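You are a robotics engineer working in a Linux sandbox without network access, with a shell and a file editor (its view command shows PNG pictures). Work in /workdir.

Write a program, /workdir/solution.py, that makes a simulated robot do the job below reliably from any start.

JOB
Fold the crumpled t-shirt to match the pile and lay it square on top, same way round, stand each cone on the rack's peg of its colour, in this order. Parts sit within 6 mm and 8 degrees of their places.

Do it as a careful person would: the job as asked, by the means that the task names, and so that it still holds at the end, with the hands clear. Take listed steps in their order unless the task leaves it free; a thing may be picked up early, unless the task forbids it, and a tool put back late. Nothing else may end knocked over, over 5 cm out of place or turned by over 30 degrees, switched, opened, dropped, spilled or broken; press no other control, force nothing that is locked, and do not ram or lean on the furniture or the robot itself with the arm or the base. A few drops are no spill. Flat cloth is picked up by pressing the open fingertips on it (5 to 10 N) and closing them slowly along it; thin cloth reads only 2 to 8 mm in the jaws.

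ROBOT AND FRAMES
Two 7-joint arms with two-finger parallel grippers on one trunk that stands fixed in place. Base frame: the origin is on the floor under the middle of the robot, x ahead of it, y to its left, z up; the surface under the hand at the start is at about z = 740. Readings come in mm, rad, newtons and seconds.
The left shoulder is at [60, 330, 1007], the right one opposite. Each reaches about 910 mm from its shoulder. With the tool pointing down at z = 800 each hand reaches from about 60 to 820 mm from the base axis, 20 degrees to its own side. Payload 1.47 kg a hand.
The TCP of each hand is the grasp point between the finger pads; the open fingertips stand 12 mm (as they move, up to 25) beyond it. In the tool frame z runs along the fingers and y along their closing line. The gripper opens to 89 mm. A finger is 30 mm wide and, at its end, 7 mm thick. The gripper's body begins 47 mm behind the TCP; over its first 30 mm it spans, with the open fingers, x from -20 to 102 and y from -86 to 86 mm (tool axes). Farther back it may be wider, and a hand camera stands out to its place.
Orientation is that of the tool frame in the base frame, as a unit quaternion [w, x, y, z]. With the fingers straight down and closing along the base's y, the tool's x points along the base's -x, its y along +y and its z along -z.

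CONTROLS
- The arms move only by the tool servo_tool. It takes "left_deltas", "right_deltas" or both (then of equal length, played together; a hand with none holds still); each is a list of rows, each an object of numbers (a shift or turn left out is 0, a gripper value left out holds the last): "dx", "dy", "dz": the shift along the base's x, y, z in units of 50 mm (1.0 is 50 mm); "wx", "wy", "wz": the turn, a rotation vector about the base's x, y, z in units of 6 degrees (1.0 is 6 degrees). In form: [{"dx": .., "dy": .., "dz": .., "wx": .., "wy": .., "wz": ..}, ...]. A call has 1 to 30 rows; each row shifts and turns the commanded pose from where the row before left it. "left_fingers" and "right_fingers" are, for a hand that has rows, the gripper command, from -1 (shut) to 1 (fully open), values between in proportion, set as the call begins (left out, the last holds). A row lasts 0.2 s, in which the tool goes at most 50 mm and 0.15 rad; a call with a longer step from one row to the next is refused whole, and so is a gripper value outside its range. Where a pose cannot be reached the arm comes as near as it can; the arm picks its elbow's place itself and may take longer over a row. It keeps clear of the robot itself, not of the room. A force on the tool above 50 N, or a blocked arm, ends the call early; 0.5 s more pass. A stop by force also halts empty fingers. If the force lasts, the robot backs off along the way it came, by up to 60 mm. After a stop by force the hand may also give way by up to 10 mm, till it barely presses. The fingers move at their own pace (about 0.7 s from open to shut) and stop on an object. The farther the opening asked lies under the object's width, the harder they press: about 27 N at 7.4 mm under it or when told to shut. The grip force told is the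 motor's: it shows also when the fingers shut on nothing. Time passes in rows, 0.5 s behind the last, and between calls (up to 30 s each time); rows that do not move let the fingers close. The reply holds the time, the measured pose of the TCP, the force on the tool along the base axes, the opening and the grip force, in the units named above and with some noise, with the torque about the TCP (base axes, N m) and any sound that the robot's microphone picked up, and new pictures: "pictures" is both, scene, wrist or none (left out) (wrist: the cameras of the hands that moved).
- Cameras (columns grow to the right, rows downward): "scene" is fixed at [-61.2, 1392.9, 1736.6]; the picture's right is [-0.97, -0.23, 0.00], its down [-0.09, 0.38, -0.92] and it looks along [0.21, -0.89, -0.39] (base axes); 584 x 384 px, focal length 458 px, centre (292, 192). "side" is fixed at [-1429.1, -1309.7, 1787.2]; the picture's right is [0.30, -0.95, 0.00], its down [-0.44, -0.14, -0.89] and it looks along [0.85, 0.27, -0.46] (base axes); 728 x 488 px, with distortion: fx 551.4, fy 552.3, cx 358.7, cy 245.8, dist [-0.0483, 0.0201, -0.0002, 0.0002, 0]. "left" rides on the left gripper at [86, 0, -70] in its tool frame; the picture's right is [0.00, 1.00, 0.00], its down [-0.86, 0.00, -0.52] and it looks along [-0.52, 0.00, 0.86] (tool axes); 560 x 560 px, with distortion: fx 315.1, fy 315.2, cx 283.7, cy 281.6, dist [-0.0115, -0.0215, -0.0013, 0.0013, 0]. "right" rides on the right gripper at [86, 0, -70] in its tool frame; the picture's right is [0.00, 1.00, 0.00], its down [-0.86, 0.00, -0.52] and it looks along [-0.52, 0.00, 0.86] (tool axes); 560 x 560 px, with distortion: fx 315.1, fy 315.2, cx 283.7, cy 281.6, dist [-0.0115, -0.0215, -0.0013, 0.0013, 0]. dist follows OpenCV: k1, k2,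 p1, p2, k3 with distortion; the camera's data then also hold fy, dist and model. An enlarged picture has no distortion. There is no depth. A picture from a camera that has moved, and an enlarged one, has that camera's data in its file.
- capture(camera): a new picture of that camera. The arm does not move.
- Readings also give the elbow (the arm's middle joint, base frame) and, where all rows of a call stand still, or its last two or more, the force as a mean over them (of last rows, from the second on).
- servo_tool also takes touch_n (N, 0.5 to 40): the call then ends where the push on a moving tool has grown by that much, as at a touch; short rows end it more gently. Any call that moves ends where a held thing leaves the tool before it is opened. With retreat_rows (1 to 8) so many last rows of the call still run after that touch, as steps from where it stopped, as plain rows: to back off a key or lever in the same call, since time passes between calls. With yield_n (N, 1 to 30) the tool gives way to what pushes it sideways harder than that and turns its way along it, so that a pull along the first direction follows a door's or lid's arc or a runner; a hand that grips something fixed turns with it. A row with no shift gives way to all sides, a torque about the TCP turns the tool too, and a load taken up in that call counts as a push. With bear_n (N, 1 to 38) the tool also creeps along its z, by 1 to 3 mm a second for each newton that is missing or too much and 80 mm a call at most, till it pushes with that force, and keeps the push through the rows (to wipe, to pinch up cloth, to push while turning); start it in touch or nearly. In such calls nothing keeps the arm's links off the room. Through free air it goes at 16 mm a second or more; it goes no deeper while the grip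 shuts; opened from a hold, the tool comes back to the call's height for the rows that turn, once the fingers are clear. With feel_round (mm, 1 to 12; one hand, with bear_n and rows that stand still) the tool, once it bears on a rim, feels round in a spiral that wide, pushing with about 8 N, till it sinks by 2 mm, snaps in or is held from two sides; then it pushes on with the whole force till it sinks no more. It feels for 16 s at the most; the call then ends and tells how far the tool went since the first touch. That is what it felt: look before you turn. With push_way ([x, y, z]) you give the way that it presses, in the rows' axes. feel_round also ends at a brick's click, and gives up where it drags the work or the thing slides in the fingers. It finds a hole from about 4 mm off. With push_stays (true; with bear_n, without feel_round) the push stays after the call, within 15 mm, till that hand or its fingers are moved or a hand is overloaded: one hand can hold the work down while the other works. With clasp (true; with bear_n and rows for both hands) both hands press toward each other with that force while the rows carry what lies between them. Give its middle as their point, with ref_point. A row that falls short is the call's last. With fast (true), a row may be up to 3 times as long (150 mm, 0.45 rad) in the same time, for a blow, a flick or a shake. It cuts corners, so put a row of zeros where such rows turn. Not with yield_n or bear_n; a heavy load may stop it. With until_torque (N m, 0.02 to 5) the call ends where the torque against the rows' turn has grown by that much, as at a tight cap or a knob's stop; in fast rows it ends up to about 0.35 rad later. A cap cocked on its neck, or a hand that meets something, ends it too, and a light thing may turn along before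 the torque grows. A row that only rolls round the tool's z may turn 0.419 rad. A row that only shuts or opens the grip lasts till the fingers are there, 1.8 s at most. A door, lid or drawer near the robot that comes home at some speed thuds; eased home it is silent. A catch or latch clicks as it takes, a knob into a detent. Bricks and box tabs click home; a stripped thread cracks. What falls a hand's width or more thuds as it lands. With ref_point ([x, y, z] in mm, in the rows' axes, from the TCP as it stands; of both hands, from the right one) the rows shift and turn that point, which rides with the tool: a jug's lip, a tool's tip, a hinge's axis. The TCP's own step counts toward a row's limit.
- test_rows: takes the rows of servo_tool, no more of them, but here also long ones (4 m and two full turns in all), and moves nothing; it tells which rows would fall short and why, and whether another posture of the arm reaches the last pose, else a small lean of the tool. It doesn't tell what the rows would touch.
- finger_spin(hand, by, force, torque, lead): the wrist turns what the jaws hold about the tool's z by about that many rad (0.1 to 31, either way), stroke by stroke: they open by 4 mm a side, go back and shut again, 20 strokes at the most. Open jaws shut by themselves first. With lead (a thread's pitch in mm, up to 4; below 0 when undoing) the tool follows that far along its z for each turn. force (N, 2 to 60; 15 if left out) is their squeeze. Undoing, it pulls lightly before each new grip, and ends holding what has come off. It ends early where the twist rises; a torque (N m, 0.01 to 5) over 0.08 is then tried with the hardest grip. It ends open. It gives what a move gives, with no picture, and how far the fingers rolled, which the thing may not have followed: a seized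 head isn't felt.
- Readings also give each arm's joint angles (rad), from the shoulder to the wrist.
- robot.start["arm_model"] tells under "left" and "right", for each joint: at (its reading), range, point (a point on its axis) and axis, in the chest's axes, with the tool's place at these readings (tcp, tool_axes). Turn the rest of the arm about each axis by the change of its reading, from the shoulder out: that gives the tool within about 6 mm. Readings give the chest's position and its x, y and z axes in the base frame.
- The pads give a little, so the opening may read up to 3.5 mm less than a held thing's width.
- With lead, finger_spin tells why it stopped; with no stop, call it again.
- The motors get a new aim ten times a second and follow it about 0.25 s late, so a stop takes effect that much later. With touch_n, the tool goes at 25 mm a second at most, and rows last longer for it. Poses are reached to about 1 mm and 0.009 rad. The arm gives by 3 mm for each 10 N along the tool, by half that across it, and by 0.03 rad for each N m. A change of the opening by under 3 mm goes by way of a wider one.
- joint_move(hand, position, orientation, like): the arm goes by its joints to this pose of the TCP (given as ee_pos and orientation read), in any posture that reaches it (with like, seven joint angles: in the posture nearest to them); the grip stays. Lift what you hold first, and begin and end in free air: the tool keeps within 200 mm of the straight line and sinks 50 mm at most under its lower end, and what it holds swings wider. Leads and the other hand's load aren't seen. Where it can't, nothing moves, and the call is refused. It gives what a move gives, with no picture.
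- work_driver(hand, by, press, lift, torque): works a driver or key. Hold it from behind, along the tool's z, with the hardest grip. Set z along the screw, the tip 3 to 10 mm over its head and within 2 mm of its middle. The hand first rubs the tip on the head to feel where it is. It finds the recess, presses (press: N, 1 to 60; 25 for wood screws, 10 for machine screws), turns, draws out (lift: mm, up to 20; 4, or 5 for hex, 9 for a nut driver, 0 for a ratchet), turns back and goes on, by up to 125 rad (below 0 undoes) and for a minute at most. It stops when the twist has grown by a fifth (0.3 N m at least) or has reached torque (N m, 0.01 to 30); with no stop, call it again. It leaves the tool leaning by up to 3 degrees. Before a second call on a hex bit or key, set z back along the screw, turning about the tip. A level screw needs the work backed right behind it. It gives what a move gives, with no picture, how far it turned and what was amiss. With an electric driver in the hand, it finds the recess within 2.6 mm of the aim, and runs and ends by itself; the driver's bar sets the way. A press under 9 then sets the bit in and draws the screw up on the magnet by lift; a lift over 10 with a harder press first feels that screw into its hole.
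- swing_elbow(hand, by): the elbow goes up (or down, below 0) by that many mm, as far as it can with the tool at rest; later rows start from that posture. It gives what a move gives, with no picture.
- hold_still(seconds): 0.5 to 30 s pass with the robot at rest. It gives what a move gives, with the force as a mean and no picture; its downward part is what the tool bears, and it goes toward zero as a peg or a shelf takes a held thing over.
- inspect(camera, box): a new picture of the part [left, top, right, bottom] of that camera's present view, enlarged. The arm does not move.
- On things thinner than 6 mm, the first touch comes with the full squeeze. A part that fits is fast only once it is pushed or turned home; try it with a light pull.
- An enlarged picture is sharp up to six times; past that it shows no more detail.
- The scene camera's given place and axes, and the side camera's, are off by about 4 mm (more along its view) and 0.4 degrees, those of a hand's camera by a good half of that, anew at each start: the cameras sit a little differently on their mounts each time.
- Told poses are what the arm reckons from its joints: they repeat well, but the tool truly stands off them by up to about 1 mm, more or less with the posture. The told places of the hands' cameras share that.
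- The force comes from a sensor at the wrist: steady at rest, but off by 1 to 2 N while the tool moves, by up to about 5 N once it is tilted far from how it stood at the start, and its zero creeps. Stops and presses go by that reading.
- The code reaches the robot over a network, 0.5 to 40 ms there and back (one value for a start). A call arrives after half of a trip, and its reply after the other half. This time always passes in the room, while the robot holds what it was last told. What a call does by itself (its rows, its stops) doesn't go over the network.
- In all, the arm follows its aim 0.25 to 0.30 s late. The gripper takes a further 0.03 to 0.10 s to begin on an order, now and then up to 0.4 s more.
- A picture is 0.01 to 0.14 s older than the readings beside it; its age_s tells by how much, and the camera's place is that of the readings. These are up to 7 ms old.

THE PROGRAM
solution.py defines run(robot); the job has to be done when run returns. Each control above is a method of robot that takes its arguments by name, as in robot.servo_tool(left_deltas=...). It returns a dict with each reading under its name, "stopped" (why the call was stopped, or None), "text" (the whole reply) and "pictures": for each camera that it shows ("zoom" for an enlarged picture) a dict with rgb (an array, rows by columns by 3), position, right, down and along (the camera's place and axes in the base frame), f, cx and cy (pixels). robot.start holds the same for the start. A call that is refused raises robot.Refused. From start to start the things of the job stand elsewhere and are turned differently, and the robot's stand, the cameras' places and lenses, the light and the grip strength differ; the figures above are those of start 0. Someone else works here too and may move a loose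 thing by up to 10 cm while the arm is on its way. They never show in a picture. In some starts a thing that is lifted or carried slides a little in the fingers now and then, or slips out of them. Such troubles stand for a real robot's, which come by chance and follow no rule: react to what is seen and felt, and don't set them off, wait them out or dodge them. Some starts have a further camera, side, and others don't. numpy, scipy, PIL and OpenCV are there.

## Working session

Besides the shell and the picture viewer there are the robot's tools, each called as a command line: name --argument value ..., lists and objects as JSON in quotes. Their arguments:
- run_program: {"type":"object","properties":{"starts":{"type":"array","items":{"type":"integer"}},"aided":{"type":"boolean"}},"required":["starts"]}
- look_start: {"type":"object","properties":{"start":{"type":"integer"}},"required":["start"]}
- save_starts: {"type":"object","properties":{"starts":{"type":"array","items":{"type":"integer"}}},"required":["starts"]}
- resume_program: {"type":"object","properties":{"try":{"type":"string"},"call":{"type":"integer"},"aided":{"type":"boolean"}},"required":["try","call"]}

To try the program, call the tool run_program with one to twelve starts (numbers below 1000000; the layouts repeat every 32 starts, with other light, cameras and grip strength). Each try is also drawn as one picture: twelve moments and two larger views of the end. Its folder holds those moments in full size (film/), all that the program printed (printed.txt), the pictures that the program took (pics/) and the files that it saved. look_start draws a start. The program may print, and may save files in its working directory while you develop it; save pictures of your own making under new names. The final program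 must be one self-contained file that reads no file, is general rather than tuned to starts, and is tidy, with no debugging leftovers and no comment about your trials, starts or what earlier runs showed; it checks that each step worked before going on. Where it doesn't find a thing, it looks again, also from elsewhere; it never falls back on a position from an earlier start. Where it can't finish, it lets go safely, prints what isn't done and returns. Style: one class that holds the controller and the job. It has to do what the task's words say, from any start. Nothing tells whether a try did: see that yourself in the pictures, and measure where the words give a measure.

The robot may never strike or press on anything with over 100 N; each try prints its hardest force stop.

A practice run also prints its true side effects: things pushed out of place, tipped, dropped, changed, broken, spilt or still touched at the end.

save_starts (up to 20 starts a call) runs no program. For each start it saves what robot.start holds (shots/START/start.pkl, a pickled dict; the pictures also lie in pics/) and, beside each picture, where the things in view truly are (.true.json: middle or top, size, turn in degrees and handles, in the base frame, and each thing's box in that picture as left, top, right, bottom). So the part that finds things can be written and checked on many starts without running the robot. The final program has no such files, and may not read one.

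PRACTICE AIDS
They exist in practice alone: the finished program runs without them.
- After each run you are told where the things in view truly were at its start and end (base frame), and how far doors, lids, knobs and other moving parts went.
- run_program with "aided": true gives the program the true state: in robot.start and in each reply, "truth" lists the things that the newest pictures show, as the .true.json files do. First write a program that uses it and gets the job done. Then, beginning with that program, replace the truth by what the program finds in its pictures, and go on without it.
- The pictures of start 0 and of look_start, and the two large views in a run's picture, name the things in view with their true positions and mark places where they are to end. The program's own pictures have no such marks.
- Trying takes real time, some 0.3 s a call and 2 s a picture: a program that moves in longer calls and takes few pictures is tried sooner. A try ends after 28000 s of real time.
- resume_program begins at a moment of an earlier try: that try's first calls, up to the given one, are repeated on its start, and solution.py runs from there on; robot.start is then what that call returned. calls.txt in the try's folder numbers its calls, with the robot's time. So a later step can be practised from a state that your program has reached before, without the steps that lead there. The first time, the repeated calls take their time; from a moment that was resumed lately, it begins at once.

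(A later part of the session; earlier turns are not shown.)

```bash
cd /workdir; grep -n -A16 "def fold_across" /tmp/src_022/40_cloth.py /tmp/src_023/40_cloth.py | cut -c1-230; ls exp; cat exp/v15.py exp/v16.py
```

```text
/tmp/src_022/40_cloth.py:244:    def fold_across(self, outline, frame, length):
/tmp/src_022/40_cloth.py-245-        """Folds the collar end of the strip over its hem end and tells about where the pack lies."""
/tmp/src_022/40_cloth.py-246-        flat = self.in_frame(frame, outline)
/tmp/src_022/40_cloth.py-247-        fold = np.clip(length - 195.0, 224.0, 233.0)
/tmp/src_022/40_cloth.py-248-        edges = abs(self.edges_at(outline, frame, [50.0])[0, ::-1])
/tmp/src_022/40_cloth.py-249-        aside = {hand: side * min(SHOULDER_HOLD, edge - 14.0) for (hand, side), edge in zip(SIDE.items(), edges)}
/tmp/src_022/40_cloth.py-250-        held = {hand: flat[abs(flat[:, 1] - aside[hand]) < 6][:, 0].min() + 19.0 for hand in HANDS}
/tmp/src_022/40_cloth.py-251-        poses = self.edge_poses({hand: np.r_[self.from_frame(frame, (held[hand], aside[hand])), TABLE + 6] for hand in HANDS}, -frame[1], 30.0, 0.25)
/tmp/src_022/40_cloth.py-252-        self.approach(poses)
/tmp/src_022/40_cloth.py-253-        self.take(poses, 30.0)
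/tmp/src_022/40_cloth.py-254-        self.turn_over({hand: (self.from_frame(frame, (2 * fold - held[hand], aside[hand])), 0.6 * (fold - held[hand]),
/tmp/src_022/40_cloth.py-255-                               -across(frame[1]) * side * CROSS_LEAN) for hand, side in SIDE.items()}, 9)
/tmp/src_022/40_cloth.py-256-        self.let_go(HANDS, frame[1] * CROSS_STROKE, CROSS_RELEASE)
/tmp/src_022/40_cloth.py-257-        return self.from_frame(frame, (1.5 * fold, 0.0))
/tmp/src_022/40_cloth.py-258-
/tmp/src_022/40_cloth.py-259-    def pack_frame(self, outline, way):
/tmp/src_022/40_cloth.py-260-        """The middle of the folded shirt, taken between its sides and between its collar and its fold, and its size."""
--
/tmp/src_023/40_cloth.py:236:    def fold_across(self, outline, frame):
/tmp/src_023/40_cloth.py-237-        """Folds the collar end of the strip over its hem end."""
/tmp/src_023/40_cloth.py-238-        flat = self.in_frame(frame, outline)
/tmp/src_023/40_cloth.py-239-        edges = abs(self.edges_at(outline, frame, [50.0])[0, ::-1])
/tmp/src_023/40_cloth.py-240-        aside = {hand: side * min(SHOULDER_HOLD, edge - 15.0) for (hand, side), edge in zip(SIDE.items(), edges)}
/tmp/src_023/40_cloth.py-241-        held = {hand: flat[abs(flat[:, 1] - aside[hand]) < 6][:, 0].min() + SHOULDER_DEPTH for hand in HANDS}
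/tmp/src_023/40_cloth.py-242-        points = {hand: np.r_[self.from_frame(frame, (held[hand], aside[hand])), TABLE + 6] for hand in HANDS}
/tmp/src_023/40_cloth.py-243-        self.take(self.edge_poses(points, -frame[1], SHOULDER_PINCH), SHOULDER_PINCH)
/tmp/src_023/40_cloth.py-244-        self.turn_over({hand: (self.from_frame(frame, (2 * CROSS_FOLD - held[hand], aside[hand])), 0.6 * (CROSS_FOLD - held[hand]),
/tmp/src_023/40_cloth.py-245-                               -across(frame[1]) * side * 0.25) for hand, side in SIDE.items()}, 9)
/tmp/src_023/40_cloth.py-246-        self.let_go(HANDS, frame[1] * 10, 30.0)
/tmp/src_023/40_cloth.py-247-        self.shirt = self.from_frame(frame, (1.5 * CROSS_FOLD, 0.0))
/tmp/src_023/40_cloth.py-248-
/tmp/src_023/40_cloth.py-249-    def lay_on_pile(self, shape, frame, floor):
/tmp/src_023/40_cloth.py-250-        """Lifts the folded shirt, of this shape in its frame, by the corners of its fold and lays it on the pile."""
/tmp/src_023/40_cloth.py-251-        fold = np.percentile(shape[:, 0], 2)
/tmp/src_023/40_cloth.py-252-        cut = shape[abs(shape[:, 0] - fold - 30) < 4][:, 1]
40_cloth_019.py
c1.py
common.py
dbg.py
e1.py
e10.py
e11.py
e12.py
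e13.py
e14.py
e15.py
e16.py
e2.py
e3.py
e4.py
e5.py
e6.py
e7.py
e8.py
e9.py
v15.py
v16.py
PATIENCE = 520.0
def variant(j, var):
    pick = lambda *v: v[var % len(v)]
    if var in (1, 7):   # redo from the half-folded state
        inner = j.fold_up
        def fold_up():
            del j.fold_up
            o = j.find_shirt(); f = j.strip_frame(o)
            j.lay_by_hem(o, *(j.from_frame(f, j.hem_corner(o, f, s), s) for s in (1, -1)))
            return j.fold_sleeves
        j.fold_up = fold_up
    if var in (0, 10):   # one hand lets go while the shirt hangs
        stretch = j.stretch; count = [0]
        def lose(station, span, step, widest):
            count[0] += 1
            if count[0] == (1 if var == 0 else 2) + (99 if var == 10 and widest > 400 else 0) or (var == 10 and widest < 400 and count[0] < 50):
                count[0] = 100
                j.grip({'left': 30.0}, rows=4); j.grip({'left': 0.0}, rows=2); j.carry_both([station(span)])
            return stretch(station, span, step, widest)
        j.stretch = lose
    hold = pick((66., 19., 30.), (66., 19., 30.), (80., 22., 40.), (80., 22., 40.))
    return dict(SKEW=pick(0.1, 0.0, -0.1), CHEST_FOLD=pick(85., 85., 85., 88., 88., 88.), PAT=pick(1, 0), SHOULDER_HOLD=hold[0], SHOULDER_DEPTH=hold[1], SHOULDER_PINCH=hold[2])
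PATIENCE = 680.0
def drop(j, hand):
    j.grip({hand: 30.0}, rows=4); j.grip({hand: 0.0}, rows=2); log('== FAULT', hand)
def variant(j, var):
    hand = HANDS[var % 2]
    if var < 4:   # one hand lets go, once, while the shirt hangs by the sleeves / by the hem
        stretch = j.stretch
        def lose(station, span, step, widest):
            if (widest > 400) == (var < 2):
                del j.stretch
                drop(j, hand); j.carry_both([station(span)])
            return stretch(station, span, step, widest)
        j.stretch = lose
    if var in (4, 5):   # one hand lets go in the cross fold / on the way to the pile
        carry = j.carry
        def lose(paths, *a, **k):
            if len(paths) == 2 and j.stage == ('fold_up' if var == 4 else 'stack'):
                del j.carry
                n = 2 if var == 4 else 1
                j.move({h: p[:n] for h, p in paths.items()}); drop(j, hand)
                paths = {h: p[n:] for h, p in paths.items()}
            return carry(paths, *a, **k)
        j.carry = lose
    if var == 6:   # starts over from the flat state
        def fold_sleeves():
            del j.fold_sleeves
            return j.unravel
        j.fold_sleeves = fold_sleeves
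    if var == 7:   # the sleeve slips half way through the first side fold
        carry = j.carry
        def lose(paths, *a, **k):
            if len(paths) == 1 and j.stage == 'fold_sleeves':
                del j.carry
                j.move({h: p[:2] for h, p in paths.items()}); drop(j, 'left')
                paths = {h: p[2:] for h, p in paths.items()}
            return carry(paths, *a, **k)
        j.carry = lose
    return dict(SHOULDER_SLACK=8.0 if var % 3 else 2.0)
Job.rack_cones = lambda self: set()
```

```bash
cd /workdir; ls runs/024_start149 runs/024_start147 runs/024_start134; grep -E "size|onpile|strip|step|z_side" runs/024_start149/log.txt | cut -c1-260; for r in runs/023_*; do echo $r $(grep -E "^variant" $r/log.txt | cut -c1-150) $(grep -E "^(size|onpile|shirt_done)" $r/log.txt | tr '\n' ' '); done
```

```text
runs/024_start134:
calls.txt
film
film.png
log.txt
pics
printed.txt
s01_unravel.png
s02_spread.png
s03_spread.png
s04_fold_sleeves.png
s05_fold_up.png
s06_fold_up.png
s07_fold_up.png
s08_stack.png
s09_pile.png
solution.py
z_side.png

runs/024_start147:
calls.txt
film
film.png
log.txt
pics
printed.txt
s01_unravel.png
s02_spread.png
s03_spread.png
s04_fold_sleeves.png
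s05_spread.png
s06_fold_sleeves.png
s07_fold_up.png
s08_fold_up.png
s09_stack.png
solution.py

runs/024_start149:
calls.txt
film
film.png
log.txt
pics
printed.txt
s01_unravel.png
s02_spread.png
s03_spread.png
s04_fold_sleeves.png
s05_spread.png
s06_fold_sleeves.png
s07_fold_up.png
s08_fold_up.png
s09_fold_up.png
s10_stack.png
s11_pile.png
solution.py
z_side.png
-- step unravel t66 {'unravel': 1}
-- step spread t90 {'spread': 1}
-- step spread t122 {'spread': 2}
-- step fold_sleeves t150 {'spread': 2, 'fold_sleeves': 1}
-- step spread t155 {'spread': 3, 'fold_sleeves': 1}
-- step fold_sleeves t189 {'spread': 3, 'fold_sleeves': 2}
-- step fold_up t227 {'spread': 3, 'fold_sleeves': 2, 'fold_up': 1}
strip [[-97.0, -93.0, -87.0, -82.0, -85.0, -99.0, -117.0, -134.0], [87.0, 87.0, 88.0, 94.0, 97.0, 101.0, 104.0, 105.0]] [[433.0, 104.0], [402.0, 132.0]]
-- step fold_up t267 {'spread': 3, 'fold_sleeves': 2, 'fold_up': 2}
strip [[-94.0, -91.0, -89.0, -86.0, -85.0, -88.0, -97.0, -101.0], [88.0, 88.0, 89.0, 91.0, 92.0, 92.0, 86.0, 78.0]] [[431.0, 72.0], [413.0, 101.0]]
-- step fold_up t291 {'spread': 3, 'fold_sleeves': 2, 'fold_up': 3}
strip [[-91.0, -90.0, -89.0, -88.0, -89.0, -89.0, -85.0, -77.0], [91.0, 89.0, 89.0, 89.0, 89.0, 89.0, 82.0, 75.0]] [[432.0, 68.0], [424.0, 70.0]]
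-- step stack t332 {'spread': 3, 'fold_sleeves': 2, 'fold_up': 3, 'stack': 1}
size [221. 197.]
onpile [-112. -120.] [104. 111.]
== z_side {'name': 'teal t-shirt', 'centre': [415.0, 481.0, 820.0], 'corners': [[296.0, 550.0, 818.0], [339.0, 380.0, 821.0], [531.0, 392.0, 835.0], [457.0, 611.0, 825.0]], 'top_z': 840.0, 'own_corners': [[497.0, 531.0, 816.0], [520.0, 435.0, 818.0], [470.0, 4
runs/023_start101 variant 0 {'SKEW': 0.1, 'CHEST_FOLD': 85.0, 'PAT': 1, 'SHOULDER_HOLD': 66.0, 'SHOULDER_DEPTH': 19.0, 'SHOULDER_PINCH': 30.0} size [199. 183.] onpile [-104. -99.] [112. 90.] shirt_done True
runs/023_start104 variant 1 {'SKEW': 0.0, 'CHEST_FOLD': 85.0, 'PAT': 0, 'SHOULDER_HOLD': 66.0, 'SHOULDER_DEPTH': 19.0, 'SHOULDER_PINCH': 30.0} shirt_done False
runs/023_start105 variant 2 {'SKEW': -0.1, 'CHEST_FOLD': 85.0, 'PAT': 1, 'SHOULDER_HOLD': 80.0, 'SHOULDER_DEPTH': 22.0, 'SHOULDER_PINCH': 40.0} size [221. 187.] onpile [-115. -88.] [121. 113.] shirt_done False
runs/023_start107 variant 3 {'SKEW': 0.1, 'CHEST_FOLD': 88.0, 'PAT': 0, 'SHOULDER_HOLD': 80.0, 'SHOULDER_DEPTH': 22.0, 'SHOULDER_PINCH': 40.0} size [207. 190.] onpile [-112. -92.] [119. 105.] shirt_done True
runs/023_start108 variant 9 {'SKEW': 0.1, 'CHEST_FOLD': 88.0, 'PAT': 0, 'SHOULDER_HOLD': 66.0, 'SHOULDER_DEPTH': 19.0, 'SHOULDER_PINCH': 30.0} size [225. 190.] onpile [-114. -96.] [103. 97.] shirt_done True
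runs/023_start109 variant 11 {'SKEW': -0.1, 'CHEST_FOLD': 88.0, 'PAT': 0, 'SHOULDER_HOLD': 80.0, 'SHOULDER_DEPTH': 22.0, 'SHOULDER_PINCH': 40.0} size [222. 195.] onpile [-117. -106.] [110. 98.] shirt_done True
runs/023_start110 variant 4 {'SKEW': 0.0, 'CHEST_FOLD': 88.0, 'PAT': 1, 'SHOULDER_HOLD': 66.0, 'SHOULDER_DEPTH': 19.0, 'SHOULDER_PINCH': 30.0} size [230. 184.] onpile [-120. -108.] [104. 104.] shirt_done True
runs/023_start113 variant 7 {'SKEW': 0.0, 'CHEST_FOLD': 85.0, 'PAT': 0, 'SHOULDER_HOLD': 80.0, 'SHOULDER_DEPTH': 22.0, 'SHOULDER_PINCH': 40.0} shirt_done False
runs/023_start118 variant 5 {'SKEW': -0.1, 'CHEST_FOLD': 88.0, 'PAT': 0, 'SHOULDER_HOLD': 66.0, 'SHOULDER_DEPTH': 19.0, 'SHOULDER_PINCH': 30.0} size [202. 193.] onpile [-102. -95.] [112. 105.] shirt_done True
runs/023_start120 variant 10 {'SKEW': 0.0, 'CHEST_FOLD': 88.0, 'PAT': 1, 'SHOULDER_HOLD': 80.0, 'SHOULDER_DEPTH': 22.0, 'SHOULDER_PINCH': 40.0} shirt_done False
runs/023_start124 variant 6 {'SKEW': 0.1, 'CHEST_FOLD': 85.0, 'PAT': 1, 'SHOULDER_HOLD': 80.0, 'SHOULDER_DEPTH': 22.0, 'SHOULDER_PINCH': 40.0} size [213. 191.] onpile [-110. -102.] [106. 99.] shirt_done True
runs/023_start126 variant 8 {'SKEW': -0.1, 'CHEST_FOLD': 85.0, 'PAT': 1, 'SHOULDER_HOLD': 66.0, 'SHOULDER_DEPTH': 19.0, 'SHOULDER_PINCH': 30.0} size [220. 177.] onpile [-118. -103.] [101. 88.] shirt_done True
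```

```bash
cd /workdir; cat dev/g.sh dev/lib.py exp/dbg.py exp/common.py | cut -c1-220
```

```text
python3 - "$@" <<'PY'
import sys,cv2,numpy as np,glob,os
run=sys.argv[1]; size=int(sys.argv[2]); starts=sys.argv[3].split(','); names=sys.argv[4:]
rows=[]
for s in starts:
    ims=[]
    for n in names:
        fs=sorted(glob.glob(f'/workdir/runs/{run}_start{s}/{n}.png'))
        o=np.zeros((size,size,3),np.uint8)
        if fs:
            im=cv2.imread(fs[-1]); k=size/max(im.shape[:2]); im=cv2.resize(im,None,fx=k,fy=k,interpolation=cv2.INTER_AREA if k<1 else cv2.INTER_CUBIC)
            o[:im.shape[0],:im.shape[1]]=im[:size,:size]; cv2.putText(o,s+' '+os.path.basename(fs[-1])[:-4],(3,14),0,0.5,(0,255,255),1)
        ims.append(o)
    rows.append(np.hstack(ims))
cv2.imwrite('/workdir/dev/v.jpg',np.vstack(rows),[1,90])
PY
import glob,pickle,json,cv2,numpy as np,math,sys
sys.path.insert(0,'/workdir/dev')
exec(compile(''.join(open(f).read() for f in sorted(glob.glob('/workdir/src/[0-8]*.py'))),'src','exec'))
J=Job.__new__(Job)
def load(path):
    d=json.load(open(path+'.json')); d['rgb']=cv2.imread(path+'.png')[...,::-1].copy()
    for k in ('position','right','down','along'): d[k]=np.array(d[k],float)
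    return d
def show(ims,cols,size=None,name='v'):
    if size: ims=[cv2.resize(i,(size,size*i.shape[0]//i.shape[1]),interpolation=cv2.INTER_AREA if size<i.shape[1] else cv2.INTER_CUBIC) for i in ims]
    ims=list(ims)+[np.zeros_like(ims[0])]*(-len(ims)%cols)
    cv2.imwrite(f'/workdir/dev/{name}.jpg',np.vstack([np.hstack(ims[i:i+cols]) for i in range(0,len(ims),cols)])[...,::-1],[1,92])
import re,os
def stages(run):
    """{stage name: picture}, pile, edge, logged values"""
    files=sorted(f[:-5] for f in glob.glob(run+'/pics/*.json') if not os.path.basename(f).startswith('000') and 'true' not in f)
    k=-1; out={}; info={}
    for l in open(run+'/log.txt'):
        if re.match(r'#\d+ ca0',l): k+=1
        elif l.startswith('== ') and not l.startswith('== TROUBLE'):
            n=l.split()[1]; out[n]=load(files[k]); info[n]=l
            if n=='g_pack': out['pile_before']=load(files[k-1])
        elif l.startswith(('pile ','frame ','pack ')):
            info[l.split()[0]]=[float(x) for x in re.findall(r'-?\d+\.?\d*(?:e-?\d+)?',l)]
    j=Job.__new__(Job); p=info['pile']; j.pile=(np.array(p[:2]),np.array(p[2:4])); j.edge,j.lane=p[4:6]
    return j,out,info

import time as _time
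_T0 = _time.time()
_LOG = open('log.txt', 'w')
def log(*a):
    print(*a, file=_LOG, flush=True)
_call = Job.call
def _dbg_call(self, control, **a):
    t = _time.time()
    r = _call(self, control, **a)
    self.ncall = getattr(self, 'ncall', 0) + 1
    if control != 'test_rows':
        n = max([len(v) for k, v in a.items() if k.endswith('deltas')] + [0])
        s = '#%d %s%d t%.0f' % (self.ncall, control[:2], n, self.state['time'])
        for h in HANDS:
            if h + '_deltas' in a or a.get('hand') == h:
                p = self.pose(h)
                s += ' | %s %.0f,%.0f,%.0f y%.0f l%.0f,%.0f w%.1f F%.0f,%.0f,%.0f J%.1f,%.1f,%.1f' % (h[0].upper(), *p[:3], *np.degrees(p[3:]), self.opening(h), *self.state[h + '_ft_force'], *self.state[h + '_joint angle
        extra = [l for l in r['text'].split('\n') if not l.startswith(('time', 'left_', 'right_', 'chest', 'left joints', 'right joints')) and 'it has an f' not in l]
        log(s, 'STOP ' + str(r['stopped'])[:90] if r['stopped'] else '', [e.replace(' hand out of reach, approached as far as the arm can', ' SHORT')[:100] for e in extra if not e.startswith(('stop', 'taken'))] or '')
    return r
Job.call = _dbg_call
def truth(j, name='teal t-shirt'):
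    for t in j.state.get('truth', []):
        if t['name'] == name:
            return t
import pickle
def save(j, name, pic=None, centre=None, marks=(), half=300, z=743):
    pic = pic or j.lastpic
    centre = np.round(centre if centre is not None else [j.edge + 270, j.lane])
    top = j.top_view(pic, centre, half, z).copy()
    for p in marks:
        cv2.circle(top, tuple((p - centre + half)[::-1].astype(int).tolist()), 1, (255, 0, 0))
    cv2.imwrite(name + '.png', top[::-1, ::-1, ::-1])
    t = truth(j)
    log('==', name, t and {k: t[k] for k in ('centre', 'lies_open', 'top_z')})
_look = Job.look_at
def _look_dbg(self, *a, **k):
    self.lastpic = _look(self, *a, **k)
    return self.lastpic
Job.look_at = _look_dbg
def survey(j):
    T = list(j.state['truth'])
    j.edge = 200.0
    r = j.travel({'left': np.array([520, 350, 1190, math.pi, 0.27, 0]), 'right': np.array([520, -450, 1190, -math.pi, 0.27, 0])}, pictures='wrist')
    T += j.state['truth']
    first = r['pictures']['left']
    top = j.top_view(first, np.array([480., 350]), 420, PILE_TOP)
    spots = sorted([np.argwhere(b).mean(0) + [60, -70] for b in j.blobs(j.teal(top), 8000)], key=lambda p: p[0])
    pic = j.look_at(spots[0], hand='left')
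    j.pile = j.pile_in(pic, spots[0])
    j.edge = j.front_edge(pic, j.pile[0][1] - 200)
    j.lane = j.pile_box(0)[:, 1].min() - 250
    rack = [t for t in T if 'rack' in t['name']][0]
    a = math.radians(rack['yaw']); ry = rack['centre'][1] + max(abs(math.sin(a)) * 62 + abs(math.cos(a)) * 102, abs(math.sin(a)) * 102 + abs(math.cos(a)) * 62)
    j.wide_lane = float(np.clip(ry + 270, j.lane + 30, j.lane + 85))
    j.far_lane = max(j.lane, ry + 200)
    log('pile', j.pile, 'edge', j.edge, 'lane', j.lane, j.wide_lane, j.far_lane)
    return first
```

```bash
cd /workdir; bash dev/g.sh 024 380 149,147,134 's*_fold_sleeves' 's*_fold_up' 's*_stack' 's*_pile'
```

```text
(no output)
```

View /workdir/dev/v.jpg

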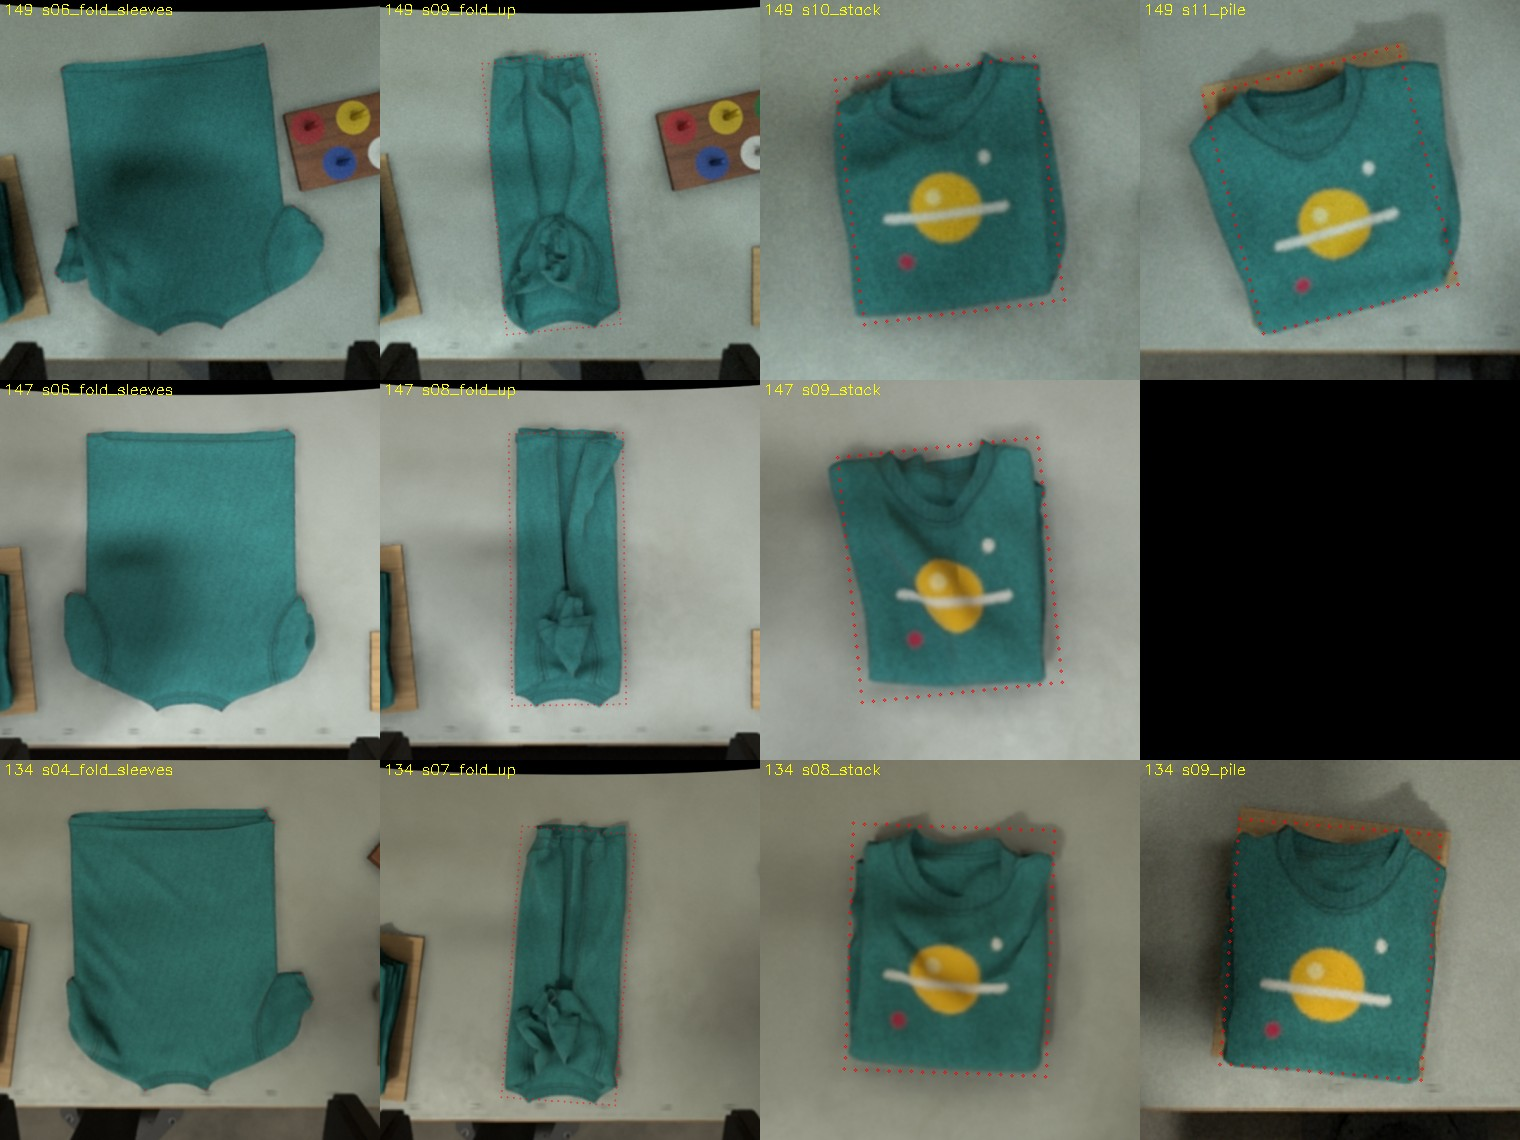

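```bash
cd /workdir; for r in runs/02[0-4]_*; do t=$(grep -c "TROUBLE" $r/log.txt); s=$(grep -c "STOP" $r/log.txt); [ "$t" != 0 ] && echo "$r: $(grep TROUBLE $r/log.txt | sort | uniq -c | tr '\n' ';' | cut -c1-250)"; done; echo; grep -h "STOP" runs/02[0-4]_*/log.txt | sed 's/.*STOP//' | cut -c1-60 | sed 's/[0-9.]\+/N/g' | sort | uniq -c | sort -rn | head; tail -12 runs/024_start157/log.txt | cut -c1-220;  tail -8 runs/024_start146/log.txt | cut -c1-220; tail -8 runs/024_start129/log.txt | cut -c1-220
```

```text
runs/020_start1:       1 == TROUBLE the cone got away;
runs/020_start20:       2 == TROUBLE something is in the fingers' way at the white cone;
runs/020_start28:       2 == TROUBLE something is in the fingers' way at the white cone;
runs/021_start28:       4 == TROUBLE the white cone won't stand;
runs/023_start101:       2 == TROUBLE the cloth got away;
runs/023_start104:       1 == TROUBLE the cloth got away;
runs/023_start113:       1 == TROUBLE the cloth got away;
runs/023_start120:       8 == TROUBLE the cloth got away;

    120  stopped in row N (right hand): the force on the tool change
    102  stopped in row N (right hand): the force on the tool chang
     11  stopped in row N (left hand): the force on the tool change
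      2  stopped in row N (right hand): the held thing left the tool
      1  stopped in row N (right hand): the held thing left the too
      1  stopped in row N (right hand): the force on the tool passed
      1  stopped in row N (left hand): the held thing left the tool;
#34 se5 t45 | R 549,-131,932 y-180 l0,-0 w50.3 F0,0,0 J-0.3,0.3,0.8  
#35 se4 t46 | R 570,-79,942 y-111 l0,0 w88.4 F0,-0,0 J-0.3,0.5,0.9  
#36 ca0 t46  
#37 se10 t49 | R 549,-128,904 y-180 l-0,0 w58.5 F0,0,0 J-0.3,0.3,0.7  
#38 ca0 t49  
#39 se2 t50 | R 549,-130,863 y-180 l-0,-0 w58.5 F0,0,-0 J-0.2,0.4,0.7  
#40 se13 t53 | R 549,-131,800 y-180 l-0,0 w58.5 F0,0,0 J-0.2,0.5,0.6  
#41 se2 t54 | R 549,-131,800 y-180 l-0,0 w43.7 F0,-0,0 J-0.2,0.5,0.6  
#42 se1 t56 | R 549,-130,800 y-180 l-0,0 w33.7 F0,0,0 J-0.2,0.5,0.6  
#43 se2 t57 | R 549,-130,825 y-180 l-0,0 w33.7 F0,-0,-0 J-0.2,0.5,0.7  
#44 se3 t58 | R 548,-130,936 y-180 l-0,0 w33.7 F0,-0,-0 J-0.3,0.3,0.7  
#45 se16 t60 | R 539,-328,935 y-180 l0,-0 w0.0 F-1,-0,0 J-0.6,0.1,0.6 STOP stopped in row 7 (right hand): the held thing left the tool; the commanded pose is now the ['heard: thud']
#55 se12 t85 | R 343,-215,904 y-179 l9,-8 w58.0 F0,-0,0 J0.4,-0.6,0.1  
#56 ca0 t85  
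#57 se2 t86 | R 332,-205,865 y-179 l10,-8 w58.0 F0,0,0 J0.4,-0.5,0.2  
#58 se13 t90 | R 344,-214,803 y-179 l10,-8 w58.0 F0,-0,-0 J0.2,-0.3,0.2  
#59 se2 t91 | R 344,-214,803 y-179 l10,-8 w44.0 F0,-0,-0 J0.2,-0.3,0.2  
#60 se1 t92 | R 344,-214,803 y-179 l10,-8 w35.6 F0,-0,-0 J0.2,-0.3,0.2  
#61 se2 t93 | R 344,-215,828 y-179 l10,-8 w35.6 F0,-0,-1 J0.3,-0.4,0.2  
#62 se3 t94 | R 344,-215,938 y-179 l10,-8 w0.0 F-0,0,-0 J0.4,-0.6,0.1  
#37 se16 t53 | R 313,-155,905 y-88 l0,-5 w57.7 F-0,-0,-0 J-0.0,-0.6,0.7  
#38 ca0 t53  
#39 se3 t55 | R 314,-156,854 y-88 l-0,-5 w57.7 F-0,0,0 J-0.1,-0.4,0.7  
#40 se18 t59 | R 314,-155,769 y-88 l0,-5 w57.7 F-0,-0,0 J-0.3,-0.1,0.9  
#41 se2 t60 | R 314,-155,769 y-88 l0,-5 w43.7 F-0,-0,-0 J-0.3,-0.1,0.9  
#42 se1 t61 | R 314,-155,770 y-88 l0,-5 w34.8 F-0,-0,0 J-0.3,-0.1,0.9  
#43 se2 t62 | R 315,-155,797 y-88 l1,-4 w10.4 F1,-1,4 J-0.2,-0.2,0.9  
#44 se3 t63 | R 314,-154,821 y-88 l1,-4 w0.0 F-0,0,-0 J-0.1,-0.3,0.8 STOP stopped in row 3 (right hand): the held thing left the tool; the commanded pose is now the 
```

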